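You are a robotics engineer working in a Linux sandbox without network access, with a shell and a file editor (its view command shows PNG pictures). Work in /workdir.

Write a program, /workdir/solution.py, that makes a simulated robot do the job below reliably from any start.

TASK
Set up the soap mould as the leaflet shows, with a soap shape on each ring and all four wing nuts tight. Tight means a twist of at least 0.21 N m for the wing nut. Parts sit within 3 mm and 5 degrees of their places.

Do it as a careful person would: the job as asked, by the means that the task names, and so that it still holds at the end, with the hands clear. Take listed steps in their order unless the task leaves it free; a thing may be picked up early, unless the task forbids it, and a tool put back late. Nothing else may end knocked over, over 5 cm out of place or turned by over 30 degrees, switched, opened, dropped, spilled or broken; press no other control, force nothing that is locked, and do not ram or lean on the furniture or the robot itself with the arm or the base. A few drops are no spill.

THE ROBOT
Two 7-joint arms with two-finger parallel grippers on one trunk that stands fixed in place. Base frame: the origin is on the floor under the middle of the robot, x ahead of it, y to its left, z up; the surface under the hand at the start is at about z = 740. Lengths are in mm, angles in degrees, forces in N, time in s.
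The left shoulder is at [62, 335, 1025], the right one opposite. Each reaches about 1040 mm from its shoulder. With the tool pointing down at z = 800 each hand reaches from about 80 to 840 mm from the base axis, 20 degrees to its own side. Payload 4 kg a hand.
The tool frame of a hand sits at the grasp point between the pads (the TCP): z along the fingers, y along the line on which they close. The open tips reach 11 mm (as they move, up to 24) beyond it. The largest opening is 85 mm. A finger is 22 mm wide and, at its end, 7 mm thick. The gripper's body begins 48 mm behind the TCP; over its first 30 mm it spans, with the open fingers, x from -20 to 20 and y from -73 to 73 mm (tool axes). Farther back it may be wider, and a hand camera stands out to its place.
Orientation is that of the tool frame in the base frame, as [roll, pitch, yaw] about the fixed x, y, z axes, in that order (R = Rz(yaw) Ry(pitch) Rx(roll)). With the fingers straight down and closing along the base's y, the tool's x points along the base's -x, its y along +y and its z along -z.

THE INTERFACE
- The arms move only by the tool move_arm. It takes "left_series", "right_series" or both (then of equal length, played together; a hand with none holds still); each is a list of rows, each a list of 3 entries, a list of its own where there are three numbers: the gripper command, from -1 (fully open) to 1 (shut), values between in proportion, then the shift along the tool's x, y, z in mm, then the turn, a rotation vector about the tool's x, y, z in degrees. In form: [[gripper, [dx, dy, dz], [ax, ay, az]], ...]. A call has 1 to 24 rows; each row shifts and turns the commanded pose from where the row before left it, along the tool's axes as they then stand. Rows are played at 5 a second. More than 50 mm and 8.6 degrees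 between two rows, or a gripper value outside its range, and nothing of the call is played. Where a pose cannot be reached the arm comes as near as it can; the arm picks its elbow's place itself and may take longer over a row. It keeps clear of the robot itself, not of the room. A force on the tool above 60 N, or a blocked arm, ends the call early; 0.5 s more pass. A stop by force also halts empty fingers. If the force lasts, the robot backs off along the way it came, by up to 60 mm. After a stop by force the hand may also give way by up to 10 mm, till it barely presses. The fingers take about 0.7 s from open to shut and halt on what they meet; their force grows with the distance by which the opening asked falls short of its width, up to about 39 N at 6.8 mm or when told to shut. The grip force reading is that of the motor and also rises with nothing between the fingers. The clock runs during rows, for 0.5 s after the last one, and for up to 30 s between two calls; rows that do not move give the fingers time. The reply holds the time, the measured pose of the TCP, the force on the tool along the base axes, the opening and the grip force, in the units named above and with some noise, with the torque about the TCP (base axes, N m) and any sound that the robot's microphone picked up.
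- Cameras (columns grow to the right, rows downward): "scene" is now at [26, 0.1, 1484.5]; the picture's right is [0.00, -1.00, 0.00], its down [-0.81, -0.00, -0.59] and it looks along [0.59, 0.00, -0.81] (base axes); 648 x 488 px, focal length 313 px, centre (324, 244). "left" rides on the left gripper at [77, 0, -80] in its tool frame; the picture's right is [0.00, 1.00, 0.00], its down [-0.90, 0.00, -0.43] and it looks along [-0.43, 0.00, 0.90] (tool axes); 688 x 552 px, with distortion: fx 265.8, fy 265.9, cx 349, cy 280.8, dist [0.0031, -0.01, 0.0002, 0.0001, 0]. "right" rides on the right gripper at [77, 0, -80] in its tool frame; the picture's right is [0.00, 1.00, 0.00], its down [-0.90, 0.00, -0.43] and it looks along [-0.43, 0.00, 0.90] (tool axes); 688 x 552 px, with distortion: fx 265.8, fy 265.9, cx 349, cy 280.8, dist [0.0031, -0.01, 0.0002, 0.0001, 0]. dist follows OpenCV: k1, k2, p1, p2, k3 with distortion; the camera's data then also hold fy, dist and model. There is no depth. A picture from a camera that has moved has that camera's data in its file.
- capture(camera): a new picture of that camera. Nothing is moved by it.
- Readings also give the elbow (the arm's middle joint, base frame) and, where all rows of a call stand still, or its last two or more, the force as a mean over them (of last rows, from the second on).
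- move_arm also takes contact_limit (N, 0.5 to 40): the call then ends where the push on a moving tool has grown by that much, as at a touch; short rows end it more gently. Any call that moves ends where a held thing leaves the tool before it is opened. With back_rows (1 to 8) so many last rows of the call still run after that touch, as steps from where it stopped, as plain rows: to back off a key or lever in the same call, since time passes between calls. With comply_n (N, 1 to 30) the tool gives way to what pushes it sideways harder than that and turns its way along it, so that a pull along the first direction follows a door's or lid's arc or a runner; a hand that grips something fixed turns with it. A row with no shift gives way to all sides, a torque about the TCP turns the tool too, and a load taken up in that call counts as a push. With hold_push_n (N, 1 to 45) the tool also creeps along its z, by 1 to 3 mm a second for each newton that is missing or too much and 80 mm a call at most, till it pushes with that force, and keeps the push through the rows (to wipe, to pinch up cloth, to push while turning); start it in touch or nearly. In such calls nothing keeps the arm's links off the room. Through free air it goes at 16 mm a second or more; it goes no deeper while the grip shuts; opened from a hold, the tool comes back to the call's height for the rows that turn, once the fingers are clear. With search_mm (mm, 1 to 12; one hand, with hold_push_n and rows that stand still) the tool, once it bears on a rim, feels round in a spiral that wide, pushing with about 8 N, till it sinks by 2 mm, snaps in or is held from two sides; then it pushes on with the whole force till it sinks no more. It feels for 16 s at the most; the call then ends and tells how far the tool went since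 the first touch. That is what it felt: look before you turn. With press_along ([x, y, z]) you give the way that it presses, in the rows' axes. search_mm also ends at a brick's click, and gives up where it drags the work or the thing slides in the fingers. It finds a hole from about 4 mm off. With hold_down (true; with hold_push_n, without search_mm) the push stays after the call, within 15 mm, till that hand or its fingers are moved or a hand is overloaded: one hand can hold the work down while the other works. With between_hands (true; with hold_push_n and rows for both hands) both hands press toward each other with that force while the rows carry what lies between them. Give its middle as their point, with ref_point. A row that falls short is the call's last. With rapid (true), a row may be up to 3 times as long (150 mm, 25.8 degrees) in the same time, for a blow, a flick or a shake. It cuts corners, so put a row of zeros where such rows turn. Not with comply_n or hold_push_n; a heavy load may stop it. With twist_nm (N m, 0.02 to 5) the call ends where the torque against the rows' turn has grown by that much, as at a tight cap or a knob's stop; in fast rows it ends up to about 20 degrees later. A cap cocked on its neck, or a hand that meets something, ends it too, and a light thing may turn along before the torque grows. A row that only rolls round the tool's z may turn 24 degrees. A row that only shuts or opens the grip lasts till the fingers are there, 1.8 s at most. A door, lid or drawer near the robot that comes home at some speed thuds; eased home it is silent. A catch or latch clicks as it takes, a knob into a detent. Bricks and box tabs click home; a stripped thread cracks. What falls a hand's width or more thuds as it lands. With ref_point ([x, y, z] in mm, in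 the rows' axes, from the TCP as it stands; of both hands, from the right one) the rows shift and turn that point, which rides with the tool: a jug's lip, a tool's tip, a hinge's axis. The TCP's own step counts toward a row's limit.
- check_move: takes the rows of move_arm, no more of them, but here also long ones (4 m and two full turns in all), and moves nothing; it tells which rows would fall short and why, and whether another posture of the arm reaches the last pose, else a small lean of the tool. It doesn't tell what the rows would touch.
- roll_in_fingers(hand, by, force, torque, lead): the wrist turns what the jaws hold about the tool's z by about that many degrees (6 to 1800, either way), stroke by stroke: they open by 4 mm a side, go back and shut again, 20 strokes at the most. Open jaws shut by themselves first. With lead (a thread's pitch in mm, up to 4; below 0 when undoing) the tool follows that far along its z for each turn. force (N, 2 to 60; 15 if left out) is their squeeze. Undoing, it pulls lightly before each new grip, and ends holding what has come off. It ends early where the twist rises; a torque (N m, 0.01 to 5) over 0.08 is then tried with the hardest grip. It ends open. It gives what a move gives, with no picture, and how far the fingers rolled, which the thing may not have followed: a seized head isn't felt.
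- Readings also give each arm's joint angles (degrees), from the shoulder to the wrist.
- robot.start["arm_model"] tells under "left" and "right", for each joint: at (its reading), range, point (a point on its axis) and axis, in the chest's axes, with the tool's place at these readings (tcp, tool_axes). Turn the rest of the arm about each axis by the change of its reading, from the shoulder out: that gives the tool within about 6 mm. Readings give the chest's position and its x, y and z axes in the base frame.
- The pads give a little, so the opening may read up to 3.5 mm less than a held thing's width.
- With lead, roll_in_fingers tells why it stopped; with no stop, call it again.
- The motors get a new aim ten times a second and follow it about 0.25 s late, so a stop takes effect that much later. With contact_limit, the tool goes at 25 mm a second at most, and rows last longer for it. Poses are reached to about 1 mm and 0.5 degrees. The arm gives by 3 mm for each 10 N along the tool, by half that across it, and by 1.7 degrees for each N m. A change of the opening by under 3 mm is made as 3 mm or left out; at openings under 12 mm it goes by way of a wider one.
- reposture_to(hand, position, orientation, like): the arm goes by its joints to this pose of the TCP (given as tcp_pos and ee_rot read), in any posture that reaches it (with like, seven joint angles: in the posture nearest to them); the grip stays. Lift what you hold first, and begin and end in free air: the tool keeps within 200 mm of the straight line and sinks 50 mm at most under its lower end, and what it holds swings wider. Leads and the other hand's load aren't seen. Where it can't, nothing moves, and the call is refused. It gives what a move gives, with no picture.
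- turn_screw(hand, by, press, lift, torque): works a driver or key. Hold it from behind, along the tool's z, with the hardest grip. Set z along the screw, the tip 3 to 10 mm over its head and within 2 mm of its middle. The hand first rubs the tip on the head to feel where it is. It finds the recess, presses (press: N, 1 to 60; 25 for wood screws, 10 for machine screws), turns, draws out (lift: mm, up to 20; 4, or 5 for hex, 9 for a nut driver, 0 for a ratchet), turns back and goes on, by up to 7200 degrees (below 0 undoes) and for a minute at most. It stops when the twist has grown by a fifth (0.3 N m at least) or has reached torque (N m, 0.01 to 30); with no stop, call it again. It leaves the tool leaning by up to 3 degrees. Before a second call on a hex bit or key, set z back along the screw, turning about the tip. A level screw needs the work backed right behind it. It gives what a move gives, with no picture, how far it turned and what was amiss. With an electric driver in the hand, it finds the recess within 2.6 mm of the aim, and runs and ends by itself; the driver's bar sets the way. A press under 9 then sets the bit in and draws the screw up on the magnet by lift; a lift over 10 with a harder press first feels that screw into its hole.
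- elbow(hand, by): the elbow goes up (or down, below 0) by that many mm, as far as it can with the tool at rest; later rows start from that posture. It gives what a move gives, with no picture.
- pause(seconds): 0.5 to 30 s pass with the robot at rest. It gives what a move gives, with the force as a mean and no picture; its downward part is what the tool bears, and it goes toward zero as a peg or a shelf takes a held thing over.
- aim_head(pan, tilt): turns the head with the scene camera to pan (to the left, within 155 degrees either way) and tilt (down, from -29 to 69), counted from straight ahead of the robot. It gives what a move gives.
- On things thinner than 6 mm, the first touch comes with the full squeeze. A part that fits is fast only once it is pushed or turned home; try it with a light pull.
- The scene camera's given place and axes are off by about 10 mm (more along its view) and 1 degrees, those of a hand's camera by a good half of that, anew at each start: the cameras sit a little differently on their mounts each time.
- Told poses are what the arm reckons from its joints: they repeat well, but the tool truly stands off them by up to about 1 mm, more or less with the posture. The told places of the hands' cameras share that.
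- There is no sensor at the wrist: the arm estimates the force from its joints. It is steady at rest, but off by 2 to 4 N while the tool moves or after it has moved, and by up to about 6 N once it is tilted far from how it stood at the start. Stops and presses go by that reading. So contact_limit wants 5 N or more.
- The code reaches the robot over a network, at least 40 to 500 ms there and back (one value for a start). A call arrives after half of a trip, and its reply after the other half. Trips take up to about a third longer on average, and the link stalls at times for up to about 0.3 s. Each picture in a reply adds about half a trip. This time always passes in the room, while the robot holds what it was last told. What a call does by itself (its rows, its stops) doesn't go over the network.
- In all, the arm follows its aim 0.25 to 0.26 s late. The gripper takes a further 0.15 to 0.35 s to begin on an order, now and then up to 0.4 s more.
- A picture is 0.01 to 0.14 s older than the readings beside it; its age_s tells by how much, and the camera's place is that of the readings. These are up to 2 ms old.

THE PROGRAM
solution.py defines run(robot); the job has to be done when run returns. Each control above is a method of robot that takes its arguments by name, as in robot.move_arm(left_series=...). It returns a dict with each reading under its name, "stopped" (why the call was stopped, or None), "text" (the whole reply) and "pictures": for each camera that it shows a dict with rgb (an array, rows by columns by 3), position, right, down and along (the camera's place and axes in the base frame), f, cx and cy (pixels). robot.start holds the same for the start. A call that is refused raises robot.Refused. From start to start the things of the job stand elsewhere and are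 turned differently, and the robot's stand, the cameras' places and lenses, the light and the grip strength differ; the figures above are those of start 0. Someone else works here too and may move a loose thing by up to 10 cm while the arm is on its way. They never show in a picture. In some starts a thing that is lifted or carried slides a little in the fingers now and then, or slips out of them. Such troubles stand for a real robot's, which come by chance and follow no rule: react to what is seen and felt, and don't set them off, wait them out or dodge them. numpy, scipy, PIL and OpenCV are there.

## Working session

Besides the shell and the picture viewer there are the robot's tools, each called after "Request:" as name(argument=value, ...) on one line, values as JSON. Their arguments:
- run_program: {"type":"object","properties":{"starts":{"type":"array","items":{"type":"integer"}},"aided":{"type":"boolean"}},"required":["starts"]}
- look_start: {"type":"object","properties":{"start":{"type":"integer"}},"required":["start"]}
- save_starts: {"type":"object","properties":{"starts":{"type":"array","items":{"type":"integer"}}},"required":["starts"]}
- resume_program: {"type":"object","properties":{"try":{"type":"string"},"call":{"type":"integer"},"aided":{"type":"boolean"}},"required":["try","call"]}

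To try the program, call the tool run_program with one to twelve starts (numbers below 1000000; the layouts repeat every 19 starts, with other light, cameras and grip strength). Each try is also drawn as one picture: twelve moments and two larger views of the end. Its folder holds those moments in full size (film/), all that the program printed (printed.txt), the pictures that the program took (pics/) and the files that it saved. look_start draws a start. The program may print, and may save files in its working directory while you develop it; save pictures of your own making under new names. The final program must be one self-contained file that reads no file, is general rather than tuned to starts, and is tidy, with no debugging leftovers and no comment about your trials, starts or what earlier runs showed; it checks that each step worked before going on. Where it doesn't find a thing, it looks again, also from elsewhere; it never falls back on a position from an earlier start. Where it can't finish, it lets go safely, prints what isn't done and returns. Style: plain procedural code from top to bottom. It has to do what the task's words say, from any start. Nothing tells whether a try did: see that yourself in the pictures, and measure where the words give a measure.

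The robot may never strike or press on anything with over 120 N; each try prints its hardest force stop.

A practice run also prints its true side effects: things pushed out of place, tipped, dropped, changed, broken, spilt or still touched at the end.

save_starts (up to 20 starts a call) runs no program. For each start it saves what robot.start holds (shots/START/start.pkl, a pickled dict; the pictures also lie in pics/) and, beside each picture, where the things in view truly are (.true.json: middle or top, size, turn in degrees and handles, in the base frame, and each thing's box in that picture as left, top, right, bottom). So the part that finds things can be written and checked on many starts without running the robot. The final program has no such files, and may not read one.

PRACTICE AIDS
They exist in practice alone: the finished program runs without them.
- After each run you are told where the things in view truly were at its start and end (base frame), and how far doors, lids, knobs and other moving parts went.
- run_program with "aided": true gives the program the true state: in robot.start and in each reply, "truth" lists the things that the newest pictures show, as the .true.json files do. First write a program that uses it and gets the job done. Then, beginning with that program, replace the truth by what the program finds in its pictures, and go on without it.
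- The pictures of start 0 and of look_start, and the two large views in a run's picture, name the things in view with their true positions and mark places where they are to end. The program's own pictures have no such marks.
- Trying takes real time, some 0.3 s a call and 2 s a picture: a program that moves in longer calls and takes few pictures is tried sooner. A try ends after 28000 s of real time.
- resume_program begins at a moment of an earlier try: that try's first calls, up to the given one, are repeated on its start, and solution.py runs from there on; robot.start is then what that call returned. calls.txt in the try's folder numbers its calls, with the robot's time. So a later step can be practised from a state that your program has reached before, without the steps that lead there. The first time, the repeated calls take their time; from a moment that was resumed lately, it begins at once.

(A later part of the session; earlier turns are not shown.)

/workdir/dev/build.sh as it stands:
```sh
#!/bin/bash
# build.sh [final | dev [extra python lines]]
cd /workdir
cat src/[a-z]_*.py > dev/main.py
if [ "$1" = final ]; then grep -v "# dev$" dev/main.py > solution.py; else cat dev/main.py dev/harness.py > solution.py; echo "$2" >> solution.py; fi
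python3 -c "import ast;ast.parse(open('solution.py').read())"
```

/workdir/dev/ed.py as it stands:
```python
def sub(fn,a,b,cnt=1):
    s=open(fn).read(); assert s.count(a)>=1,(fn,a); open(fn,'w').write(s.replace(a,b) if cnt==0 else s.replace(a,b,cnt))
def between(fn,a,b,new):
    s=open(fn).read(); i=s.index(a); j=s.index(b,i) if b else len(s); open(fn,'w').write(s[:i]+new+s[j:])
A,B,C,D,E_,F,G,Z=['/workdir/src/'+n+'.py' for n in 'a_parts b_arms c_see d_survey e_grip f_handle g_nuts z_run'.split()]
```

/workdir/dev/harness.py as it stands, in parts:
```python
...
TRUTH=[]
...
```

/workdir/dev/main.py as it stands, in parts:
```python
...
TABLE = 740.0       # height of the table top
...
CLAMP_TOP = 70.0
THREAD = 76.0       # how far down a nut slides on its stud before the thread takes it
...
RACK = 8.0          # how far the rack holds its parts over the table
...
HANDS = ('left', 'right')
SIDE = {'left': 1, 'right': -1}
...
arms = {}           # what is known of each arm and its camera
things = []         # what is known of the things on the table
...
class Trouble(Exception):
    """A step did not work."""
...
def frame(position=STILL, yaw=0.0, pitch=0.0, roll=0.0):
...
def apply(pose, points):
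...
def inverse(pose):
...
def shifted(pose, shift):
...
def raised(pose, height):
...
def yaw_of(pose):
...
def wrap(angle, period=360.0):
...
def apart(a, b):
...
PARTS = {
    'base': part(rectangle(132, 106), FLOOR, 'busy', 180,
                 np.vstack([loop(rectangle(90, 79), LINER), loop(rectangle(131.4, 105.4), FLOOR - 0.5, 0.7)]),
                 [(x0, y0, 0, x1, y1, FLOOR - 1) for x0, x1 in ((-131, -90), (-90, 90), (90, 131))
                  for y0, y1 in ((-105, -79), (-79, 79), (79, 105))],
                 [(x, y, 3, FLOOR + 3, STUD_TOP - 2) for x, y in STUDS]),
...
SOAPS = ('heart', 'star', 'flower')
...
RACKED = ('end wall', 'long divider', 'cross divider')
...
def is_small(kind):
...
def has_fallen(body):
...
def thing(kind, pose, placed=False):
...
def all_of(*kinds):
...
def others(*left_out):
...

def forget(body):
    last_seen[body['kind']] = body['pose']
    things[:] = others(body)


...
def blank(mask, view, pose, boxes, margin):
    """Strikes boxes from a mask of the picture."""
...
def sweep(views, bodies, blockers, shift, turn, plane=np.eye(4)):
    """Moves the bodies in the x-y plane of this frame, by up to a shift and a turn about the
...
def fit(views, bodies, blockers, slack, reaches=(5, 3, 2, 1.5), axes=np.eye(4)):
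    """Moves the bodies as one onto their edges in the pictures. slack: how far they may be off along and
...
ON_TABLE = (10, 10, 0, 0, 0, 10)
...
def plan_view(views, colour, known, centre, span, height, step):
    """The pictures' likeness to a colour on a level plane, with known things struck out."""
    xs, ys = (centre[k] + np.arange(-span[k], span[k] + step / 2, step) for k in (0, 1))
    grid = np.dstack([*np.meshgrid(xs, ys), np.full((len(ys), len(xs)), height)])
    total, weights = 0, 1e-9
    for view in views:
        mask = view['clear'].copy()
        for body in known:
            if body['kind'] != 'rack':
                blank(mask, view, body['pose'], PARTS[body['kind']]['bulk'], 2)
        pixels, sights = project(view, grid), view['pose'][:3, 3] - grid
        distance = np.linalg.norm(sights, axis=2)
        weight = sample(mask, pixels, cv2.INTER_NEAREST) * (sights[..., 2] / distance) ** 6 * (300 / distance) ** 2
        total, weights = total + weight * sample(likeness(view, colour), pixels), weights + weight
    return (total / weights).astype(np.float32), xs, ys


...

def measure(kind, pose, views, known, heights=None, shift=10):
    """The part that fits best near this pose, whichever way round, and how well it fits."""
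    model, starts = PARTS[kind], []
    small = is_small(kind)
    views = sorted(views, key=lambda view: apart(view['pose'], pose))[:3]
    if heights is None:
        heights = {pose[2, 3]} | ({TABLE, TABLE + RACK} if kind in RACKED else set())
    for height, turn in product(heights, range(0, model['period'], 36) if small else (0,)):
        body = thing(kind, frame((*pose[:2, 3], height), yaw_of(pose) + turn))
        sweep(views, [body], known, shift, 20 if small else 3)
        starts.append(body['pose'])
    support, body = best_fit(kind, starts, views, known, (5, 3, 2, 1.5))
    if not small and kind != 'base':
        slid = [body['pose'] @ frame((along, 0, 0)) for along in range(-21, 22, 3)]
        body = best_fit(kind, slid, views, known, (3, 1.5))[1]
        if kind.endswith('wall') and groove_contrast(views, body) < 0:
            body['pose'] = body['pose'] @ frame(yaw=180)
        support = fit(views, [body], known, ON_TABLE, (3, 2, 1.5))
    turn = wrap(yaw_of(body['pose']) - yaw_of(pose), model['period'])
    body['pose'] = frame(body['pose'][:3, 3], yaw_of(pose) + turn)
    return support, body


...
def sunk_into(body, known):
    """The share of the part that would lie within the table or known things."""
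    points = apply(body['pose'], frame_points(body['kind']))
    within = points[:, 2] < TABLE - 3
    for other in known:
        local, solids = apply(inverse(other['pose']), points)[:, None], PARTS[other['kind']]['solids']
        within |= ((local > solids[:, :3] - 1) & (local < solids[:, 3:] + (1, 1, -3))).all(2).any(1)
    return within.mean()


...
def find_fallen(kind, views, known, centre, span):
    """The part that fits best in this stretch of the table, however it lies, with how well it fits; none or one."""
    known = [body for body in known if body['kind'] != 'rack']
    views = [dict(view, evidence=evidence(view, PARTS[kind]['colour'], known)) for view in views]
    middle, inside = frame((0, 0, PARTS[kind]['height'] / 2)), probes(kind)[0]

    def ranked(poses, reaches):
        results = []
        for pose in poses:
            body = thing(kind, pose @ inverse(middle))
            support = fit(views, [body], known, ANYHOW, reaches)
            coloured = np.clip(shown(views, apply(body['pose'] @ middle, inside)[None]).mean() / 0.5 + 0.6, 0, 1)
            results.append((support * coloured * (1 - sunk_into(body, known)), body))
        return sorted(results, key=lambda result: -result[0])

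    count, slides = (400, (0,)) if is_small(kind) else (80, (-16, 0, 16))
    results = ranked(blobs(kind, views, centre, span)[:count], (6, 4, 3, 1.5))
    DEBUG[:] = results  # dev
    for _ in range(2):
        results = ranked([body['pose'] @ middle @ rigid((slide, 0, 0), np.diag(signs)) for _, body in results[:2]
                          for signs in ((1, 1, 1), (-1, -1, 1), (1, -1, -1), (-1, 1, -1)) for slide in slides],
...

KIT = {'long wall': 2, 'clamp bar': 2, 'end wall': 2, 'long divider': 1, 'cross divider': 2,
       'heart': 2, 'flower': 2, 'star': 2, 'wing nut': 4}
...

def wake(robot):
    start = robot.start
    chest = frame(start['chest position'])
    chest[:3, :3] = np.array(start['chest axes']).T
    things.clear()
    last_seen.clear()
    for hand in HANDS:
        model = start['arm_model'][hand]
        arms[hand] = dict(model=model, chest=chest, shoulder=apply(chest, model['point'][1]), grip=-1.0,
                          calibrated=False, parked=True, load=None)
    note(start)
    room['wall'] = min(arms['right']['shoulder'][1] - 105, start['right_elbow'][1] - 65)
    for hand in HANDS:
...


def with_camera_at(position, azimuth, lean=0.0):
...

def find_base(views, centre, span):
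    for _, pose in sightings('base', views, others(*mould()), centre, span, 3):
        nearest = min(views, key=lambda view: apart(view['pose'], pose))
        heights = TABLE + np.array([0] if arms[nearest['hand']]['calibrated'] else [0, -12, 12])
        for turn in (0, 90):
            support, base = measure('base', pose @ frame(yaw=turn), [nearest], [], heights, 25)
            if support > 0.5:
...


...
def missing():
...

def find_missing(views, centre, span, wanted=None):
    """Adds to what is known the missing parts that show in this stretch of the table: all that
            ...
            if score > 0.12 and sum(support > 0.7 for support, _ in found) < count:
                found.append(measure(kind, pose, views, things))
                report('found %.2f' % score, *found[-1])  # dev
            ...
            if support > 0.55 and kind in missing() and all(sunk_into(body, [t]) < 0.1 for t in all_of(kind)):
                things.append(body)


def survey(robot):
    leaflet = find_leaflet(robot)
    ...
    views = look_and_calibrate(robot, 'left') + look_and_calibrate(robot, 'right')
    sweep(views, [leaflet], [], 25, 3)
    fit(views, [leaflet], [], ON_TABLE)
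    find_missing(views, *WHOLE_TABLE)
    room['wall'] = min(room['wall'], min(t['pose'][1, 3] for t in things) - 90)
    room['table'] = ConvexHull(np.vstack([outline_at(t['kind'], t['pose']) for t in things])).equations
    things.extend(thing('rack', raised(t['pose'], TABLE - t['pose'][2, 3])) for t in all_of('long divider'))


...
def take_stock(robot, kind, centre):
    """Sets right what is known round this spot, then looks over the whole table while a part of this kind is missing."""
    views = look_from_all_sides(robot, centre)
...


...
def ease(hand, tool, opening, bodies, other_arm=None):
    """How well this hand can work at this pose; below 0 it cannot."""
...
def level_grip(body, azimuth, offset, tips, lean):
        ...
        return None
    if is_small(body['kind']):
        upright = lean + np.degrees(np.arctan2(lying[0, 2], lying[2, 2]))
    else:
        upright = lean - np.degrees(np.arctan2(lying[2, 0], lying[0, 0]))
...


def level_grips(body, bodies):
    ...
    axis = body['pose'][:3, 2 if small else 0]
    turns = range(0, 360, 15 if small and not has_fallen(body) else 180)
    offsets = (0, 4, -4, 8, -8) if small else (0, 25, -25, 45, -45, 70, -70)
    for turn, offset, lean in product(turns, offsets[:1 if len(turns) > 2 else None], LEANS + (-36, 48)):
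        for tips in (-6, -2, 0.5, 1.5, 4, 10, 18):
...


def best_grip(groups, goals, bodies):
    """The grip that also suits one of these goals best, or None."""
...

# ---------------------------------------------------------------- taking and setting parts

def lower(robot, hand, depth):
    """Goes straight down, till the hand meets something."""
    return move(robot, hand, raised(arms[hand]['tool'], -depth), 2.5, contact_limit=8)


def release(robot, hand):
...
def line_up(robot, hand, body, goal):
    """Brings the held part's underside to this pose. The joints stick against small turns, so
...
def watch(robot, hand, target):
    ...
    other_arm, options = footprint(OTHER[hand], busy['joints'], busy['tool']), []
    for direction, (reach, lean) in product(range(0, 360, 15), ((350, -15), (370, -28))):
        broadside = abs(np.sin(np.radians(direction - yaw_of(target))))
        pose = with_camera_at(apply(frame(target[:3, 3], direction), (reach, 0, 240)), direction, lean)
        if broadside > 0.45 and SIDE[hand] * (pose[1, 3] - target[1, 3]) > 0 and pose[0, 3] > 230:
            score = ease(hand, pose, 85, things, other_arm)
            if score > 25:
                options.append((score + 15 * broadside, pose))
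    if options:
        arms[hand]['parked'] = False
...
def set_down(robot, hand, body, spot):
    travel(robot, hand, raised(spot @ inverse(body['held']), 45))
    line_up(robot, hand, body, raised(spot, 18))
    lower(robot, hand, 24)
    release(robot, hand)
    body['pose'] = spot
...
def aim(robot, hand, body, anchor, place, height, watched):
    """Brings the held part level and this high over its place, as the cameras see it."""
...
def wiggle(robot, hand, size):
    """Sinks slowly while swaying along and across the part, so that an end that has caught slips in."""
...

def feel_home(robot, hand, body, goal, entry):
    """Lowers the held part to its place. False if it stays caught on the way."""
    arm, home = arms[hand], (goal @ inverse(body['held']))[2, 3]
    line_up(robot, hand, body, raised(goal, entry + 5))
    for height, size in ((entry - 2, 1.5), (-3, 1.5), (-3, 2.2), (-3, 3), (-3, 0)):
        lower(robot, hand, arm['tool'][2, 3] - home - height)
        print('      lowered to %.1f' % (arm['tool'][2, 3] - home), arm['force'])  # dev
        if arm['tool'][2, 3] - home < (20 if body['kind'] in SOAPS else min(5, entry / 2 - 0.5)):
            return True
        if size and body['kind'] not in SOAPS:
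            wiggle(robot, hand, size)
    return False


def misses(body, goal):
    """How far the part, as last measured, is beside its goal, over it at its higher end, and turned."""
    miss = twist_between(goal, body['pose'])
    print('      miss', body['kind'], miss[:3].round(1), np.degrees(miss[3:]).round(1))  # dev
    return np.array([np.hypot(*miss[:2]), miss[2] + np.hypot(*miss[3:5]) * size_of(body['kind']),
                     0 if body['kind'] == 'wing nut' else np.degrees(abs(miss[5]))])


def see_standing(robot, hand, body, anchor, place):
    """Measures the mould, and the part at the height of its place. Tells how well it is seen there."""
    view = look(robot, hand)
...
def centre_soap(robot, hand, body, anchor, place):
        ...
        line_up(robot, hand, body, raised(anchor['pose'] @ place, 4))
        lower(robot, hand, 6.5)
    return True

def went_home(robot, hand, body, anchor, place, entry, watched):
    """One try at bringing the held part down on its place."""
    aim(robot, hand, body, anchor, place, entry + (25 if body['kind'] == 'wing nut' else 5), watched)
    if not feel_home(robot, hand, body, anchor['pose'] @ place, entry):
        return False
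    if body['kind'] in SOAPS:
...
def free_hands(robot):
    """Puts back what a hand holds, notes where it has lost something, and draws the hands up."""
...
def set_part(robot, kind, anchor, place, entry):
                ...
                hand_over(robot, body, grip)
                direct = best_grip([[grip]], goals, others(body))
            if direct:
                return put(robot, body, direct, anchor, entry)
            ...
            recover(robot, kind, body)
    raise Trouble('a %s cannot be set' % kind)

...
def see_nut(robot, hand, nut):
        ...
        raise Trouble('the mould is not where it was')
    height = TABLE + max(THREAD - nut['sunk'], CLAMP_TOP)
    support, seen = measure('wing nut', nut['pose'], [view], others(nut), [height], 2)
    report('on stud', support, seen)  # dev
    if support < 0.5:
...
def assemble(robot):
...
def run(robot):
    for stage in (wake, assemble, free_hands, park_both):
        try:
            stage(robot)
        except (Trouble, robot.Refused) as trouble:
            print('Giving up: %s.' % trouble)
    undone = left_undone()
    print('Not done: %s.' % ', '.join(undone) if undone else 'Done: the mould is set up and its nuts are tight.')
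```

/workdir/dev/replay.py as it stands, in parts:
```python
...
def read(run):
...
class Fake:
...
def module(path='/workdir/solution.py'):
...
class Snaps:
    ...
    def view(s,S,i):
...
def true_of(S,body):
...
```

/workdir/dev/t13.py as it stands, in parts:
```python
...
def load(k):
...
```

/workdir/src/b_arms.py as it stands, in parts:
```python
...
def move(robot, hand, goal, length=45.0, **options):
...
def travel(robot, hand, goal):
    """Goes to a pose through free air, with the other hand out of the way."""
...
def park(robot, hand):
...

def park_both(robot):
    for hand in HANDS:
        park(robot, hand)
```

```bash
cd /workdir && sed -n 1135,1200p runs/029_start46/debug.txt | cut -c1-200; grep -A14 "^wing nut" runs/026_start*/debug.txt | grep -c lowered; grep -h -A40 "^wing nut" runs/02[56]_start*/debug.txt | grep "lowered\|wiggle\|stud\|miss wing" | cut -c1-100 | head -120
```

```text
  # 806 move_arm left {} t 1320.1 [383.8, 315.8, 999.8] [180.0, 0.0, 11.9] w 84.8 F [1.6, -1.5, 0.7] M [0.21, 0.21, -0.21]  []
  # 807 move_arm left {} t 1322.7 [330.3, 480.7, 1030.1] [-179.9, 0.0, 90.0] w 84.8 F [0.9, -0.9, 0.4] M [0.33, 0.07, -0.1]  []
  # 808 move_arm right {} t 1326.3 [297.1, 154.8, 857.2] [-179.9, 0.0, 75.1] w 85.1 F [0.0, -0.1, -0.1] M [0.13, -0.18, 0.08]  []
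  # 809 pause right {'seconds': 0.5} t 1327.5 [297.3, 154.0, 857.3] [-179.9, 0.0, 75.1] w 85.1 F [0.4, -0.1, -0.1] M [0.14, -0.11, 0.15]  []
      hover wing nut 0.90 at [298.2 153.5 749. ] 165.4
  # 811 move_arm right {} t 1329.4 [298.5, 154.2, 795.3] [-179.9, 0.1, 75.1] w 41.2 F [-0.1, 0.8, 1.4] M [-0.12, -0.27, -0.04]  []
  # 812 pause right {'seconds': 0.5} t 1330.5 [298.5, 154.1, 795.1] [-179.9, 0.0, 75.1] w 41.2 F [0.0, 0.8, 1.3] M [-0.1, -0.27, -0.01]  []
      near wing nut 0.78 at [298.4 153.5 749. ] 165.2
  # 814 move_arm right {} t 1331.6 [298.4, 153.3, 788.9] [-179.9, 0.0, 75.1] w 41.2 F [-0.9, 1.1, 1.5] M [-0.26, -0.29, 0.08]  []
  # 815 move_arm right {'contact_limit': 8} t 1333.5 [298.5, 153.0, 765.6] [-179.9, 0.0, 75.6] w 41.2 F [-1.6, 0.0, 2.0] M [0.07, -0.29, -0.1]  []
  # 816 move_arm right {} t 1335.0 [298.5, 153.2, 765.8] [-179.9, 0.0, 75.6] w 32.8 F [-1.6, 0.0, 2.1] M [0.08, -0.28, -0.07]  []
      width 32.8 32.6
  # 817 move_arm right {} t 1336.2 [298.2, 153.1, 786.4] [-179.9, -0.1, 75.6] w 32.8 F [0.6, 0.8, -0.1] M [-0.24, -0.06, -0.19]  []
  # 818 move_arm right {} t 1341.7 [496.5, 108.2, 890.4] [-180.0, -0.3, -78.5] w 32.8 F [-0.5, 0.6, -0.2] M [-0.28, -0.22, -0.09]  []
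  # 819 move_arm right {} t 1342.9 [506.3, 105.0, 888.7] [-179.9, -0.1, -86.0] w 32.8 F [-1.3, 0.8, 1.5] M [0.04, -0.38, 0.03]  []
  # 820 pause right {'seconds': 0.5} t 1344.0 [506.1, 105.2, 888.9] [-179.9, -0.1, -86.0] w 32.8 F [-1.4, 0.8, 1.5] M [0.02, -0.39, 0.03]  []
      trials [0.78, 0.69, 0.7, 0.7]
      held 0.78 mould 0.77 slid [ 0.2  0.2 -0. ] [-0.  -0.   0.6]
             wing nut 0.78 at [505.9 105.  871.7] 3.4
      stud 0.68 [-0.1 -0.3]
      off [ -0.8  -0.  -14.7] [0.1 0.2 0.4]
  # 822 move_arm right {'contact_limit': 10} t 1345.8 [505.2, 105.2, 873.8] [-179.9, -0.1, -85.5] w 32.8 F [-0.7, 0.0, 1.2] M [0.13, -0.15, -0.26]  []
  # 823 pause right {'seconds': 0.5} t 1346.9 [505.2, 105.2, 874.3] [-179.9, -0.1, -85.5] w 32.8 F [-0.8, 0.2, 1.0] M [0.13, -0.21, -0.27]  []
      trials [0.79, 0.72, 0.73, 0.73]
      held 0.79 mould 0.75 slid [-0.  0. -0.] [-0.   0.   0.5]
             wing nut 0.79 at [505.  105.  857.1] 3.5
      stud 0.40 [0.1 0.4]
      off [ 0.4  0.3 -0.1] [0.1 0.1 0.4]
  # 825 move_arm right {} t 1348.3 [505.9, 105.9, 854.3] [179.9, 0.2, -85.5] w 32.8 F [0.8, 0.6, 1.4] M [0.05, -0.25, 0.0]  []
  # 826 move_arm right {} t 1349.2 [505.6, 104.9, 854.3] [179.9, 0.2, -85.5] w 32.8 F [1.4, -0.4, 1.3] M [0.13, -0.1, -0.08]  []
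  # 827 move_arm right {} t 1350.0 [505.5, 104.9, 854.2] [179.9, 0.2, -85.5] w 32.8 F [1.3, -0.4, 1.4] M [0.13, -0.1, -0.08]  []
  # 828 move_arm right {} t 1350.8 [505.4, 106.2, 854.2] [179.9, 0.2, -85.5] w 32.8 F [1.7, -0.2, 1.0] M [0.11, -0.14, -0.12]  []
  # 829 move_arm right {} t 1351.7 [505.1, 104.9, 854.2] [179.9, 0.2, -85.6] w 32.8 F [1.8, 0.6, 0.4] M [0.02, 0.01, -0.16]  []
  # 830 move_arm right {} t 1352.5 [506.3, 105.1, 854.1] [179.9, 0.2, -85.6] w 32.8 F [1.8, 0.4, -0.1] M [-0.07, 0.04, -0.14]  []
      line up 5 [0.43 0.32 0.02] 0.48
  # 831 move_arm right {'contact_limit': 8} t 1353.7 [506.7, 105.5, 848.9] [179.9, 0.3, -85.5] w 32.8 F [1.9, 1.4, 5.0] M [-0.27, 0.32, -0.21]  []
      lowered to 6.7 [1.9 1.4 5. ]
  # 832 move_arm right {'contact_limit': 12} t 1359.1 [507.6, 107.5, 847.5] [-179.8, 0.6, -85.5] w 32.8 F [0.1, 2.3, 13.1] M [-0.41, 0.06, -0.14]  []
      wiggle 1.5 [ 0.9  2.  -1.4] False [ 0.1  2.3 13.1]
  # 833 move_arm right {'contact_limit': 8} t 1360.6 [507.5, 108.7, 840.4] [-179.7, 0.7, -85.4] w 32.8 F [2.1, 1.1, 12.0] M [0.2, 0.21, -0.11]  []
      lowered to -1.8 [ 2.1  1.1 12. ]
  # 834 move_arm right {} t 1362.2 [507.2, 108.7, 840.2] [-179.7, 0.7, -85.4] w 39.5 F [1.6, -0.5, 0.5] M [0.08, 0.1, -0.13]  []
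  # 835 move_arm right {} t 1364.0 [506.9, 106.3, 921.7] [179.8, 0.3, -85.4] w 39.5 F [0.6, 1.0, 1.1] M [0.01, -0.05, -0.26]  []
  # 836 move_arm right {} t 1365.5 [507.0, 106.2, 921.5] [179.8, 0.3, -85.5] w 85.1 F [0.8, 1.3, 1.0] M [-0.28, 0.01, -0.2]  []
  # 837 pause right {'seconds': 0.5} t 1366.7 [507.0, 106.2, 921.5] [179.8, 0.3, -85.5] w 85.1 F [0.8, 1.4, 1.0] M [-0.29, 0.05, -0.21]  []
      standing wing nut 0.31 at [504.6 102.5 824.5] 27.4
Trying again: the wing nut has not stayed in its place.
  # 839 move_arm right {} t 1372.3 [327.8, -334.6, 1030.6] [179.9, 0.0, 89.9] w 85.1 F [0.6, 1.9, 0.0] M [-0.38, -0.06, 0.02]  []
  # 840 move_arm left {} t 1375.9 [449.7, -32.1, 1003.9] [-179.7, -4.9, 90.1] w 84.8 F [0.0, 0.6, -1.9] M [0.04, -0.08, -0.08]  []
  # 841 pause right {'seconds': 0.5} t 1377.0 [328.9, -333.5, 1030.5] [-179.9, 0.2, 89.7] w 85.1 F [-0.8, 1.5, -0.5] M [-0.26, -0.34, -0.11]  []
  # 843 move_arm left {} t 1378.5 [349.4, -31.5, 1003.5] [179.7, -4.9, 90.1] w 84.8 F [1.6, 1.5, -1.1] M [-0.2, 0.18, -0.06]  []
  # 844 pause right {'seconds': 0.5} t 1379.6 [328.8, -333.5, 1030.6] [180.0, 0.2, 89.7] w 85.1 F [-1.3, 1.1, -0.4] M [-0.11, -0.41, -0.16]  []
  # 846 move_arm left {} t 1382.3 [494.8, 153.8, 980.3] [179.8, 0.0, 102.0] w 84.8 F [2.0, -1.3, 0.1] M [0.15, 0.16, -0.16]  []
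  # 847 pause right {'seconds': 0.5} t 1383.4 [328.7, -333.6, 1030.5] [-179.9, 0.2, 89.7] w 85.1 F [-1.1, 1.4, 0.5] M [-0.21, -0.38, -0.2]  []
  # 849 move_arm left {} t 1386.5 [556.3, 119.0, 980.0] [180.0, 0.0, 17.5] w 84.8 F [1.5, -1.4, 0.8] M [0.2, 0.24, 0.02]  []
  # 850 pause right {'seconds': 0.5} t 1387.6 [328.8, -333.6, 1030.6] [-179.9, 0.2, 89.8] w 85.1 F [-0.4, 1.1, -0.5] M [-0.27, -0.29, -0.19]  []
  # 852 move_arm left {} t 1390.9 [520.1, 51.4, 980.1] [-179.9, -0.2, -72.8] w 84.8 F [1.3, -0.4, 0.1] M [0.12, 0.24, -0.13]  []
  # 853 pause right {'seconds': 0.5} t 1392.1 [328.8, -333.6, 1030.6] [-179.9, 0.2, 89.7] w 85.1 F [-0.4, 1.3, -1.0] M [-0.22, -0.29, -0.22]  []
  # 855 move_arm left {} t 1393.5 [502.1, 60.2, 980.3] [-179.7, -0.1, -96.0] w 84.8 F [0.5, -1.7, -1.5] M [0.43, 0.05, -0.18]  []
  # 856 elbow left {'by': 200} t 1395.6 [502.1, 60.1, 980.5] [180.0, -0.1, -95.9] w 84.8 F [0.2, -0.6, -0.9] M [0.25, -0.05, -0.08]  ['left hand out of reach, approached as far as the arm can: row 1']
  # 857 move_arm left {} t 1397.8 [455.5, 82.3, 979.4] [-180.0, 0.1, -157.7] w 84.8 F [0.9, -0.2, -1.1] M [0.22, 0.01, -0.07]  []
  # 858 pause right {'seconds': 0.5} t 1398.9 [328.8, -333.6, 1030.6] [-179.9, 0.2, 89.7] w 85.1 F [0.5, 0.5, -0.7] M [-0.04, -0.09, -0.15]  []
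      stock wing nut 0.31 at [495.5 105.1 824.5] 48.0
      found 0.56 wing nut 0.44 at [461.2 179.2 749. ] -159.8
      fallen wing nut 0.77 at [461.5 182.6 747.2] -11.5
wing nut left 175 RELAY 
0
      stud 0.62 [-0.5 -0.1]
      stud 0.65 [-0.  0.]
      lowered to 5.9 [-1.7 -0.3  1.2]
      wiggle 1.5 [ 0.9  0.2 -6.6] False [ 1.8 -0.9  2.8]
      lowered to -1.1 [ 0.9 -0.1  6.6]
      stud 0.64 [-0.3 -0.5]
      stud 0.53 [0.  0.3]
      lowered to 5.1 [ 0.6 -2.2  0.4]
      wiggle 1.5 [-0.5  0.4 -5.6] False [1.1 0.4 5.1]
      lowered to -0.5 [0.3 1.3 9.3]
      stud 0.67 [0.4 0.1]
      stud 0.79 [ 0.3 -0. ]
      lowered to 4.8 [-0.4  1.4 -0.1]
      wiggle 1.5 [ 0.3  0.2 -3.3] False [-2.5  4.2  6.7]
      lowered to -0.9 [-3.3  0.8 11. ]
      stud 0.62 [0.4 0.1]
      stud 0.63 [ 0.2 -0. ]
      lowered to 4.6 [-0.1 -1.4  0. ]
      wiggle 1.5 [-1.   0.1 -5.1] False [-1.1  0.7  7.9]
      lowered to -0.6 [-1.7  1.3 12.9]
      stud 0.25 [-0.5  0.7]
      stud 0.27 [-0.3 -0. ]
      lowered to 4.8 [ 1.9 -1.4 -0.9]
      wiggle 1.5 [-0.8 -0.6 -4.9] False [ 2.2 -2.5 -1.1]
      lowered to -0.1 [ 0.9 -2.1  3. ]
      stud 0.45 [-0.3 -0.6]
      stud 0.60 [-0.1  0.7]
      lowered to 5.4 [-0.4 -1.2  0.1]
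      wiggle 1.5 [-0.5 -0.2 -5.2] False [ 0.7 -0.8  2. ]
      lowered to 0.2 [-0.6  0.8  6.6]
      miss wing nut [ 0.3 -0.5 -0. ] [ 0.2  0.1 -0. ]
      stud 0.52 [-0.2  0.5]
      stud 0.52 [0.2 0.2]
      lowered to 4.3 [ 0.7 -1.9 -1.7]
      wiggle 1.5 [ 0.3  0.  -2.9] False [-0.6 -1.7  2.9]
      lowered to 1.4 [-2.5 -0.6  8.1]
      stud 0.76 [0.4 0.3]
      stud 0.53 [0.  0.3]
      lowered to 5.1 [-1.2 -0.7  0.1]
      wiggle 1.5 [-0.1 -0.3 -6.5] False [ 0.  -2.8  0.6]
      lowered to -1.4 [-0.8 -2.6  3.8]
      stud 0.71 [0.4 0.3]
      stud 0.74 [0.  0.1]
      stud 0.54 [ 0.1 -0.3]
      lowered to 11.0 [1.  0.4 2. ]
      wiggle 1.5 [ 0.   0.3 -3.6] False [-1.3  1.5  5.7]
      stud 0.73 [0. 0.]
      stud 0.74 [0.5 0.2]
      lowered to 4.6 [-0.3  1.2  1.2]
      wiggle 1.5 [-0.7  1.  -4.9] False [-3.6 -0.9  3.7]
      lowered to -0.6 [-5.  -0.1  8.7]
      stud 0.22 [ 0.5 -0.2]
      stud 0.00 [0.1 0.3]
      lowered to 5.7 [0.4 0.7 0.7]
      wiggle 1.5 [-0.1 -0.4 -5.1] False [0.1 1.  7.2]
      stud 0.61 [-0.5  0. ]
      stud 0.62 [0. 0.]
      lowered to 5.2 [-0.2 -0.7  2.1]
      wiggle 1.5 [-0.3 -0.5 -6.7] False [-0.7 -0.8  4.5]
      lowered to -1.5 [-0.9 -0.6  6.5]
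      stud 0.73 [-0.3  0.3]
      stud 0.71 [ 0. -0.]
      lowered to 4.5 [ 1.4 -0.7  1.7]
      wiggle 1.5 [-1.  -0.5 -5.5] False [-1.3 -0.6  4. ]
      lowered to -1.1 [-2.6  0.2  6.9]
      stud 0.55 [-0.5  0. ]
      stud 0.61 [0.4 0.6]
      lowered to 5.7 [ 0.2 -1.   2. ]
      wiggle 1.5 [ 0.7  0.6 -4.4] False [0.5 0.1 8.2]
      lowered to 1.3 [-0.1 -0.4  2.1]
      stud 0.78 [ 0.1 -0.1]
      stud 0.74 [-0.6 -0.5]
      lowered to 5.2 [ 0.  -0.7  0. ]
      wiggle 1.5 [-0.1  0.5 -6. ] False [0.5 0.  6.1]
      lowered to -0.8 [-0.5  0.8 10.4]
      stud 0.71 [0.  0.3]
      stud 0.77 [-0.1  0.2]
      lowered to 5.3 [-0.2 -1.3  0.8]
      wiggle 1.5 [ 0.  -0.4 -5.7] False [ 0.3 -2.5  2.9]
      lowered to -0.4 [-1.7 -2.9  8.7]
      stud 0.63 [ 0.6 -0.2]
      stud 0.72 [-0.   0.3]
      lowered to 5.1 [ 0.3 -0.5 -0.2]
      wiggle 1.5 [ 0.8 -0.6 -5.2] False [-0.6 -3.   3.9]
      lowered to -0.1 [-1.6 -1.7  8.6]
      miss wing nut [-0.2 -0.  -0. ] [ 0.1  0.1 -0.5]
      stud 0.74 [ 0.1 -0.6]
      stud 0.80 [ 0.4 -0.1]
      lowered to 4.7 [0.3 0.3 1.9]
      wiggle 1.5 [-0.1  0.  -5.2] False [-0.4  2.5  6.9]
      lowered to -0.5 [-1.3  1.7  9.7]
      stud 0.70 [ 0.4 -0.6]
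      stud 0.61 [-0.3 -0.1]
      lowered to 5.2 [-1.   0.1  1.3]
      wiggle 1.5 [ 0.   0.  -4.6] False [-2.1  0.5  6.5]
      lowered to 0.3 [-0.2 -0.3  2.1]
```

```bash
cd /workdir && cp -r src dev/src_029 && cat > /tmp/e1.py <<'E'
exec(open('/workdir/dev/ed.py').read())
# 1 leaflet
sub(D,'''def find_base(views, centre, span):''','''def measure_leaflet(views, leaflet):
    """Sets right the leaflet's pose, which the head's camera gives only roughly."""
    trials = [thing('leaflet', shifted(leaflet['pose'], shift)) for shift in product((0, 45, -45), (0, 35, -35), [0])]
    for trial in trials:
        sweep(views, [trial], [], 25, 4)
    leaflet.update(max(trials, key=lambda trial: fit(views, [trial], [], ON_TABLE, (12, 8, 5, 3, 2))))


def find_base(views, centre, span):''')
sub(D,'''    sweep(views, [leaflet], [], 25, 3)
    fit(views, [leaflet], [], ON_TABLE)
''','''    measure_leaflet(views, leaflet)
''')
# 2 heights
sub(C,'''def measure(kind, pose, views, known, heights=None, shift=10):
    """The part that fits best near this pose, whichever way round, and how well it fits."""
    model, starts = PARTS[kind], []
    small = is_small(kind)
    views = sorted(views, key=lambda view: apart(view['pose'], pose))[:3]
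    if heights is None:
        heights = {pose[2, 3]} | ({TABLE, TABLE + RACK} if kind in RACKED else set())
    for height, turn in product(heights, range(0, model['period'], 36) if small else (0,)):
        body = thing(kind, frame((*pose[:2, 3], height), yaw_of(pose) + turn))
''','''def measure(kind, pose, views, known, shift=10, rises=(0,)):
    """The part that fits best near this pose, whichever way round and at one of these rises; and how well."""
    model, small, starts = PARTS[kind], is_small(kind), []
    views = sorted(views, key=lambda view: apart(view['pose'], pose))[:3]
    for rise, turn in product(rises, range(0, model['period'], 36) if small else (0,)):
        body = thing(kind, frame(raised(pose, rise)[:3, 3], yaw_of(pose) + turn))
''')
sub(D,'''        heights = TABLE + np.array([0] if arms[nearest['hand']]['calibrated'] else [0, -12, 12])
''','''        rises = (0,) if arms[nearest['hand']]['calibrated'] else (0, -12, 12)
''')
sub(D,"[nearest], [], heights, 25)","[nearest], [], 25, rises)")
sub(G,'''    height = TABLE + max(THREAD - nut['sunk'], CLAMP_TOP)
    support, seen = measure('wing nut', nut['pose'], [view], others(nut), [height], 2)
''','''    height = TABLE + max(THREAD - nut['sunk'], CLAMP_TOP)
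    support, seen = measure('wing nut', raised(nut['pose'], height - nut['pose'][2, 3]), [view], others(nut), 2)
''')
sub(D,'''def find_missing(views, centre, span, wanted=None):''','''def measure_sighting(kind, pose, views):
    """The part that stands here, on the table or in the rack, and how well it fits."""
    support, body = measure(kind, pose, views, things)
    if kind in RACKED:
        racked = measure(kind, raised(pose, RACK), views, things)
        expected = kind != 'end wall' and all(apart(pose, rack['pose']) < 100 for rack in all_of('rack'))
        if racked[0] + 0.1 * expected > support:
            support, body = racked
    return support * (1 - sunk_into(body, things)), body


def find_missing(views, centre, span, wanted=None):''')
sub(D,"found.append(measure(kind, pose, views, things))","found.append(measure_sighting(kind, pose, views))")
sub(C,'''    for other in known:
        local, solids = apply(inverse(other['pose']), points)[:, None], PARTS[other['kind']]['solids']
''','''    for other in without_rack(known):
        local, solids = apply(inverse(other['pose']), points)[:, None], PARTS[other['kind']]['solids']
''')
sub(C,"    known = [body for body in known if body['kind'] != 'rack']\n","    known = without_rack(known)\n")
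sub(C,'''        for body in known:
            if body['kind'] != 'rack':
                blank(mask, view, body['pose'], PARTS[body['kind']]['bulk'], 2)
''','''        for body in without_rack(known):
            blank(mask, view, body['pose'], PARTS[body['kind']]['bulk'], 2)
''')
sub(A,'''def forget(body):''','''def without_rack(bodies):
    """The rack is known only as a block that encloses the feet of its parts."""
    return [body for body in bodies if body['kind'] != 'rack']


def forget(body):''')
# 3 watcher
sub(F,'''    for direction, (reach, lean) in product(range(0, 360, 15), ((350, -15), (370, -28))):
        broadside = abs(np.sin(np.radians(direction - yaw_of(target))))
        pose = with_camera_at(apply(frame(target[:3, 3], direction), (reach, 0, 240)), direction, lean)
        if broadside > 0.45 and SIDE[hand] * (pose[1, 3] - target[1, 3]) > 0 and pose[0, 3] > 230:
            score = ease(hand, pose, 85, things, other_arm)
            if score > 25:
                options.append((score + 15 * broadside, pose))
''','''    for direction, (reach, height, lean) in product(range(0, 360, 15), WATCH_POSTS):
        broadside = abs(np.sin(np.radians(direction - yaw_of(target))))
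        pose = with_camera_at(apply(frame(target[:3, 3], direction), (reach, 0, height)), direction, lean)
        off_trunk = pose[0, 3] > (230 if abs(pose[1, 3]) < 330 else 150)
        if broadside > 0.45 and SIDE[hand] * (pose[1, 3] - target[1, 3]) > 0 and off_trunk:
            score = ease(hand, pose, 85, things, other_arm)
            if score > 25:
                options.append((score + 15 * broadside - 0.3 * max(0, reach - 370), pose))
''')
sub(F,'''# ---------------------------------------------------------------- taking and setting parts

''','''# ---------------------------------------------------------------- taking and setting parts

# How far from and how high over a plate the other hand's camera may watch it, and with what lean.
WATCH_POSTS = ((350, 240, -15), (370, 240, -28), (420, 220, -12), (450, 220, -15))


''')
# 4 set_down
sub(F,'''    travel(robot, hand, raised(spot @ inverse(body['held']), 45))
    line_up(robot, hand, body, raised(spot, 18))
    lower(robot, hand, 24)
''','''    travel(robot, hand, raised(spot @ inverse(body['held']), 50))
    line_up(robot, hand, body, raised(spot, 40))
    sink(robot, hand, body, spot, -6)
''')
# 5 nut taps
sub(F,'''def lower(robot, hand, depth):
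    """Goes straight down, till the hand meets something."""
    return move(robot, hand, raised(arms[hand]['tool'], -depth), 2.5, contact_limit=8)
''','''def sink(robot, hand, body, goal, height):
    """Lowers the held part to this height over its goal, or till it meets something. Tells its height then."""
    start, home = arms[hand]['tool'], (goal @ inverse(body['held']))[2, 3]
    move(robot, hand, raised(start, home + height - start[2, 3]), 2.5, contact_limit=8)
    print('      lowered to %.1f' % (arms[hand]['tool'][2, 3] - home), arms[hand]['force'])  # dev
    return arms[hand]['tool'][2, 3] - home
''')
between(F,'def feel_home(','def misses(','''def feel_home(robot, hand, body, goal, entry):
    """Lowers the held part to its place. False if it stays caught on the way."""
    line_up(robot, hand, body, raised(goal, entry + 5))
    if body['kind'] in SOAPS:
        return sink(robot, hand, body, goal, -3) < 20
    for height, size in ((entry - 2, 1.5), (-3, 1.5), (-3, 2.2), (-3, 3)):
        if sink(robot, hand, body, goal, height) < 5:
            return True
        wiggle(robot, hand, size)
    return sink(robot, hand, body, goal, -3) < 5


def feel_onto_stud(robot, hand, nut, goal, entry):
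    """Taps the held nut on the stud's top till its hole slips over it, and lowers it to the thread."""
    for offset in ((0, 0), (1.3, 0), (-1.3, 0), (0, 1.3), (0, -1.3)):
        line_up(robot, hand, nut, shifted(goal, (*offset, entry + 4)))
        if sink(robot, hand, nut, goal, entry - 4.5) < entry - 2.2:
            start = arms[hand]['tool']
            wiggle(robot, hand, 1)
            return sink(robot, hand, nut, goal, -3) < 3 and apart(start, arms[hand]['tool']) < 2.5
    return False


''')
sub(F,'''        lower(robot, hand, 6.5)
''','''        sink(robot, hand, body, anchor['pose'] @ place, -2.5)
''')
sub(F,'''    aim(robot, hand, body, anchor, place, entry + (25 if body['kind'] == 'wing nut' else 5), watched)
    if not feel_home(robot, hand, body, anchor['pose'] @ place, entry):
''','''    height, feel = (25, feel_onto_stud) if body['kind'] == 'wing nut' else (5, feel_home)
    aim(robot, hand, body, anchor, place, entry + height, watched)
    if not feel(robot, hand, body, anchor['pose'] @ place, entry):
''')
# 6 walls via the relay spot
sub(F,'''                direct = best_grip([[grip]], goals, others(body))
''','''                direct = kind.endswith('divider') and best_grip([[grip]], goals, others(body))
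''')
sub(F,"raise Trouble('a %s cannot be set' % kind)","raise Trouble('the %s cannot be set' % kind)")
# 8 face grips on small fallen parts
sub(E_,'''    if is_small(body['kind']):
        upright = lean + np.degrees(np.arctan2(lying[0, 2], lying[2, 2]))
''','''    if is_small(body['kind']):
        upright = lean + np.degrees(np.arctan2(lying[0, 2], lying[2, 2])) * (abs(lying[1, 2]) < 0.7)
''')
sub(E_,'''    turns = range(0, 360, 15 if small and not has_fallen(body) else 180)
''','''    turns = range(0, 360, 180 if not small else 90 if has_fallen(body) else 15)
''')
sub(E_,"offsets[:1 if len(turns) > 2 else None]","offsets[:1 if len(turns) > 4 else None]")
sub(Z,'''    for stage in (wake, assemble, free_hands, park_both):
        try:
            stage(robot)
        except (Trouble, robot.Refused) as trouble:
            print('Giving up: %s.' % trouble)
''','''    try:
        wake(robot)
        assemble(robot)
    except (Trouble, robot.Refused) as trouble:
        print('Giving up: %s.' % trouble)
    with suppress(Trouble, robot.Refused):
        free_hands(robot)
    for hand in HANDS:
        with suppress(Trouble, robot.Refused):
            park(robot, hand)
''')
between(B,'\n\ndef park_both(',None,'\n')
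E
python3 /tmp/e1.py && grep -n "lower(" src/*.py; dev/build.sh dev "VERBOSE=True"; tail -5 src/b_arms.py | cat -A | tail -5; awk 'length>120{print FILENAME": "FNR": "length}' src/*.py
```

```text
        stopped = glide(robot, hand, way_to(hand, rest))$
        if stopped or np.abs(arms[hand]['joints'] - posture(hand, rest)[0]).max() > 20:$
            straighten(robot, hand, rest)$
        arms[hand]['parked'] = True$
$
src/d_survey.py: 219: 121
src/f_handle.py: 66: 122
src/f_handle.py: 212: 127
src/f_handle.py: 345: 126
src/g_nuts.py: 53: 151
```

```bash
cd /workdir && cat > dev/t20.py <<'E'
# replay of recorded surveys: errors against the truth
import sys,time,io,contextlib; sys.path.insert(0,'/workdir/dev')
from replay import *
import replay
for run in sys.argv[1:]:
    S=module(); S.SNAP='/dev/null'; f=Fake(run); S.TRUTH[:]=f.start.get('truth',[]); t0=time.time()
    try:
        with contextlib.redirect_stdout(io.StringIO()):
            S.wake(f); S.survey(f)
    except BaseException as e: print(run,'EXC',repr(e)); continue
    out=[]
    for b in S.things:
        if b['kind'] in('rack','wing nut'): continue
        if b['kind']=='leaflet':
            out.append('leaflet %s %.0f sup'%(b['pose'][:2,3].round(),S.yaw_of(b['pose']))); continue
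        t=true_of(S,b)
        if t and (np.abs(t['err']).max()>2.5 or abs(t['yaw_err'])>(8 if S.is_small(b['kind']) else 2)): out.append('%s %s %.0f'%(b['kind'],t['err'].round(),t['yaw_err']))
    print(run,'missing',S.missing(),out,'%.0fs'%(time.time()-t0),flush=True)
E
export OMP_NUM_THREADS=1; ls runs | grep -E "^02[4-9]" | tr '\n' ' '; (python3 dev/t20.py 029_start54 029_start40 029_start44 029_start46 029_start50 029_start53 > /tmp/a.txt 2>&1 &  python3 dev/t20.py $(ls runs | grep -E "^026") > /tmp/b.txt 2>&1; wait); cat /tmp/a.txt /tmp/b.txt
```

```text
024_start0 024_start1 024_start10 024_start14 024_start18 024_start3 024_start4 024_start5 024_start7 024_start9 025_start19 025_start20 025_start21 025_start24 025_start25 025_start27 025_start3 025_start30 025_start31 025_start4 025_start7 025_start9 026_start14 026_start18 026_start32 026_start34 026_start35 026_start36 026_start5 027_start35 028_start14 029_start40 029_start44 029_start46 029_start50 029_start53 029_start54 029_start54 missing [] ['leaflet [781. 200.] -7 sup'] 25s
029_start40 missing [] ['leaflet [694. -44.] -2 sup'] 23s
029_start44 missing [] ['leaflet [684. 118.] 4 sup', 'star [ 0.  3. -0.] 0'] 24s
029_start46 missing [] ['leaflet [683. -96.] 7 sup'] 22s
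029_start50 missing [] ['leaflet [730.  10.] 7 sup'] 22s
029_start53 missing [] ['leaflet [669.  83.] -4 sup', 'end wall [-3. -2.  8.] -0'] 22s
026_start14 missing ['wing nut'] ['leaflet [640. 173.] 0 sup'] 24s
026_start18 missing ['wing nut'] ['leaflet [ 814. -148.] 2 sup'] 24s
026_start32 missing [] ['leaflet [738.  19.] 6 sup'] 23s
026_start34 missing [] ['leaflet [677.  79.] -4 sup'] 23s
026_start35 missing [] ['leaflet [785. 197.] -7 sup', 'star [-3. -0. -0.] -0'] 22s
026_start36 missing [] ['leaflet [ 701. -130.] -0 sup'] 21s
026_start5 missing [] ['leaflet [581.  90.] -1 sup'] 21s
```

```bash
cd /workdir && python3 - <<'E'
import json,glob,numpy as np,os
seen=set()
for d in sorted(glob.glob('/workdir/shots/*')):
    T={}
    for f in glob.glob(d+'/**/*.true.json',recursive=True):
        x=json.load(open(f)); x=x if isinstance(x,list) else x.get('things',x)
        for t in x:
            if 'centre' in t: T[(t['name'],tuple(t['centre']))]=t
    ld=[t for t in T.values() if t['name']=='long divider']
    if not ld or int(os.path.basename(d))%19 in seen: continue
    seen.add(int(os.path.basename(d))%19)
    ld=ld[0]; a=np.radians(ld['yaw']); R=np.array([[np.cos(a),np.sin(a)],[-np.sin(a),np.cos(a)]])
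    print(os.path.basename(d),[(t['name'][:3],(R@(np.array(t['centre'][:2])-ld['centre'][:2])).round().tolist(),t['centre'][2],round((t['yaw']-ld['yaw']+90)%180-90)) for t in T.values() if t['name'] in('end wall','cross divider')])
E
```

```text
0 [('end', [-0.0, 34.0], 768.0, 0), ('cro', [-1.0, -64.0], 768.0, 0), ('end', [0.0, 72.0], 768.0, 0), ('cro', [0.0, -32.0], 768.0, 0)]
1 [('end', [-1.0, 34.0], 768.0, 0), ('cro', [0.0, -64.0], 768.0, 0), ('end', [-1.0, 72.0], 768.0, 0), ('cro', [-0.0, -32.0], 768.0, 0)]
10 [('end', [-1.0, 34.0], 768.0, 0), ('cro', [1.0, -64.0], 768.0, 0), ('end', [-1.0, 71.0], 768.0, 0), ('cro', [-0.0, -32.0], 768.0, 0)]
100 [('end', [-1.0, 34.0], 768.0, 0), ('cro', [-0.0, -65.0], 768.0, 0), ('end', [-1.0, 72.0], 768.0, 0), ('cro', [-0.0, -32.0], 768.0, 0)]
101 [('end', [-28.0, -101.0], 760.0, 0), ('cro', [-0.0, -64.0], 768.0, 0), ('end', [-55.0, 109.0], 760.0, 2), ('cro', [-0.0, -32.0], 768.0, 0)]
102 [('end', [-1.0, 33.0], 768.0, 0), ('cro', [-0.0, -64.0], 768.0, 0), ('end', [-0.0, 72.0], 768.0, 0), ('cro', [0.0, -32.0], 768.0, 0)]
103 [('end', [194.0, 110.0], 760.0, 79), ('cro', [-1.0, -64.0], 768.0, 0), ('end', [0.0, 72.0], 768.0, 0), ('cro', [-1.0, -32.0], 768.0, 0)]
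104 [('end', [1.0, 35.0], 768.0, 0), ('cro', [-0.0, -64.0], 768.0, 0), ('end', [1.0, 72.0], 768.0, 0), ('cro', [-0.0, -31.0], 768.0, 0)]
106 [('end', [1.0, 34.0], 768.0, 0), ('cro', [1.0, -64.0], 768.0, 0), ('end', [185.0, 150.0], 760.0, 7), ('cro', [0.0, -32.0], 768.0, 0)]
107 [('end', [169.0, 154.0], 760.0, -77), ('cro', [-1.0, -64.0], 768.0, 0), ('end', [-1.0, 72.0], 768.0, 0), ('cro', [-1.0, -32.0], 768.0, 0)]
108 [('end', [0.0, 34.0], 768.0, 0), ('cro', [1.0, -64.0], 768.0, 0), ('end', [-47.0, 210.0], 760.0, 4), ('cro', [-0.0, -32.0], 768.0, 0)]
109 [('end', [1.0, 34.0], 768.0, 0), ('cro', [0.0, -64.0], 768.0, 0), ('end', [-0.0, 72.0], 768.0, 0), ('cro', [0.0, -32.0], 768.0, 0)]
110 [('end', [0.0, 34.0], 768.0, 0), ('cro', [-1.0, -64.0], 768.0, 0), ('end', [-36.0, 201.0], 760.0, -78), ('cro', [-1.0, -32.0], 768.0, 0)]
111 [('end', [0.0, 34.0], 768.0, 0), ('cro', [0.0, -64.0], 768.0, 0), ('end', [-1.0, 72.0], 768.0, 0), ('cro', [1.0, -32.0], 768.0, 0)]
112 [('end', [-272.0, -86.0], 760.0, 1), ('cro', [1.0, -64.0], 768.0, 0), ('end', [1.0, 72.0], 768.0, 0), ('cro', [-0.0, -32.0], 768.0, 0)]
113 [('end', [-8.0, 254.0], 760.0, 4), ('cro', [1.0, -64.0], 768.0, 0), ('end', [-226.0, -27.0], 760.0, -5), ('cro', [-0.0, -32.0], 768.0, 0)]
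116 [('end', [-35.0, 198.0], 760.0, -60), ('cro', [-0.0, -64.0], 768.0, 0), ('end', [0.0, 72.0], 768.0, 0), ('cro', [-0.0, -32.0], 768.0, 0)]
117 [('end', [0.0, 34.0], 768.0, 0), ('cro', [-0.0, -64.0], 768.0, 0), ('end', [0.0, 72.0], 768.0, 0), ('cro', [-0.0, -32.0], 768.0, 0)]
118 [('end', [-1.0, 34.0], 768.0, 0), ('cro', [-0.0, -64.0], 768.0, 0), ('end', [-171.0, 190.0], 760.0, -86), ('cro', [-1.0, -32.0], 768.0, 0)]
```

```bash
cd /workdir && cat > /tmp/e2.py <<'E'
exec(open('/workdir/dev/ed.py').read())
between(D,'def measure_sighting(','def find_missing(','''def is_in_slot(body):
    """Whether a plate stands as in a slot of the rack. The long divider marks where that is."""
    for rack in all_of('rack'):
        offset = inverse(rack['pose']) @ body['pose']
        return abs(offset[0, 3]) < 15 and abs(offset[1, 3]) < 85 and abs(wrap(yaw_of(offset), 180)) < 8
    return body['kind'] != 'end wall'


def measure_sighting(kind, pose, views):
    """The part that stands here, on the table or in the rack, and how well it fits."""
    support, body = measure(kind, pose, views, things)
    if kind in RACKED:
        racked = measure(kind, raised(pose, RACK), views, things)
        if racked[0] + (0.1 if is_in_slot(racked[1]) else -0.1) > support:
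            support, body = racked
    return support * (1 - sunk_into(body, things)), body


''')
sub(D,'''                things.append(body)
''','''                things.append(body)
                if kind == 'long divider' and not all_of('rack'):
                    things.append(thing('rack', raised(body['pose'], -RACK)))
''')
sub(D,'''    things.extend(thing('rack', raised(t['pose'], TABLE - t['pose'][2, 3])) for t in all_of('long divider'))
''','')
sub(D,"""KIT = {'long wall': 2, 'clamp bar': 2, 'end wall': 2, 'long divider': 1, 'cross divider': 2,""","""KIT = {'long wall': 2, 'clamp bar': 2, 'long divider': 1, 'end wall': 2, 'cross divider': 2,""")
sub(D,'''    """Sets right what is known round this spot, then looks over the whole table while a part of this kind is missing."""''','''    """Sets right what is known round this spot, then looks all over while a part of this kind is missing."""''')
E
python3 /tmp/e2.py; dev/build.sh dev "VERBOSE=True"; export OMP_NUM_THREADS=1; (python3 dev/t20.py 029_start54 029_start40 029_start44 029_start46 029_start50 029_start53 $(ls runs | grep -E "^026") > /tmp/a.txt 2>&1 &  python3 dev/t20.py $(ls runs | grep -E "^025") > /tmp/b.txt 2>&1; wait); cat /tmp/a.txt /tmp/b.txt
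```

```text
029_start54 missing [] ['leaflet [781. 200.] -7 sup', 'cross divider [-0. -5.  0.] 0'] 22s
029_start40 missing [] ['leaflet [694. -44.] -2 sup'] 23s
029_start44 missing [] ['leaflet [684. 118.] 4 sup', 'star [ 0.  3. -0.] 0'] 25s
029_start46 missing [] ['leaflet [683. -96.] 7 sup'] 24s
029_start50 missing [] ['leaflet [730.  10.] 7 sup'] 25s
029_start53 missing [] ['leaflet [669.  83.] -4 sup'] 24s
026_start14 missing ['wing nut'] ['leaflet [640. 173.] 0 sup'] 24s
026_start18 missing ['wing nut'] ['leaflet [ 814. -148.] 2 sup'] 24s
026_start32 missing [] ['leaflet [738.  19.] 6 sup'] 25s
026_start34 missing [] ['leaflet [677.  79.] -4 sup'] 24s
026_start35 missing [] ['leaflet [785. 197.] -7 sup', 'star [-3. -0. -0.] -0'] 23s
026_start36 missing [] ['leaflet [ 701. -130.] -0 sup'] 24s
026_start5 missing [] ['leaflet [581.  90.] -1 sup'] 24s
025_start19 missing [] ['leaflet [754.  41.] 2 sup', 'star [-0.  3. -0.] 0'] 24s
025_start20 missing [] ['leaflet [790. 138.] 2 sup', 'star [-3.  0. -0.] 0'] 21s
025_start21 missing [] ['leaflet [694. -44.] -2 sup'] 24s
025_start24 missing [] ['leaflet [581.  90.] -1 sup'] 24s
025_start25 missing [] ['leaflet [680. 118.] 4 sup'] 25s
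025_start27 missing [] ['leaflet [684. -97.] 7 sup'] 24s
025_start3 missing [] ['leaflet [668.  -9.] 14 sup'] 26s
025_start30 missing [] ['leaflet [ 732. -128.] 9 sup'] 24s
025_start31 missing [] ['leaflet [730.  10.] 7 sup', 'end wall [ 4. -2. -8.] -1', 'cross divider [ 2.  3. -0.] -1', 'flower [3. 0. 0.] -0', 'star [ 1.  3. -0.] -0'] 25s
025_start4 missing [] ['leaflet [771. 157.] -0 sup'] 24s
025_start7 missing [] ['leaflet [684.  64.] 9 sup'] 24s
025_start9 EXC Trouble('the left camera does not show the mould base well enough')
```

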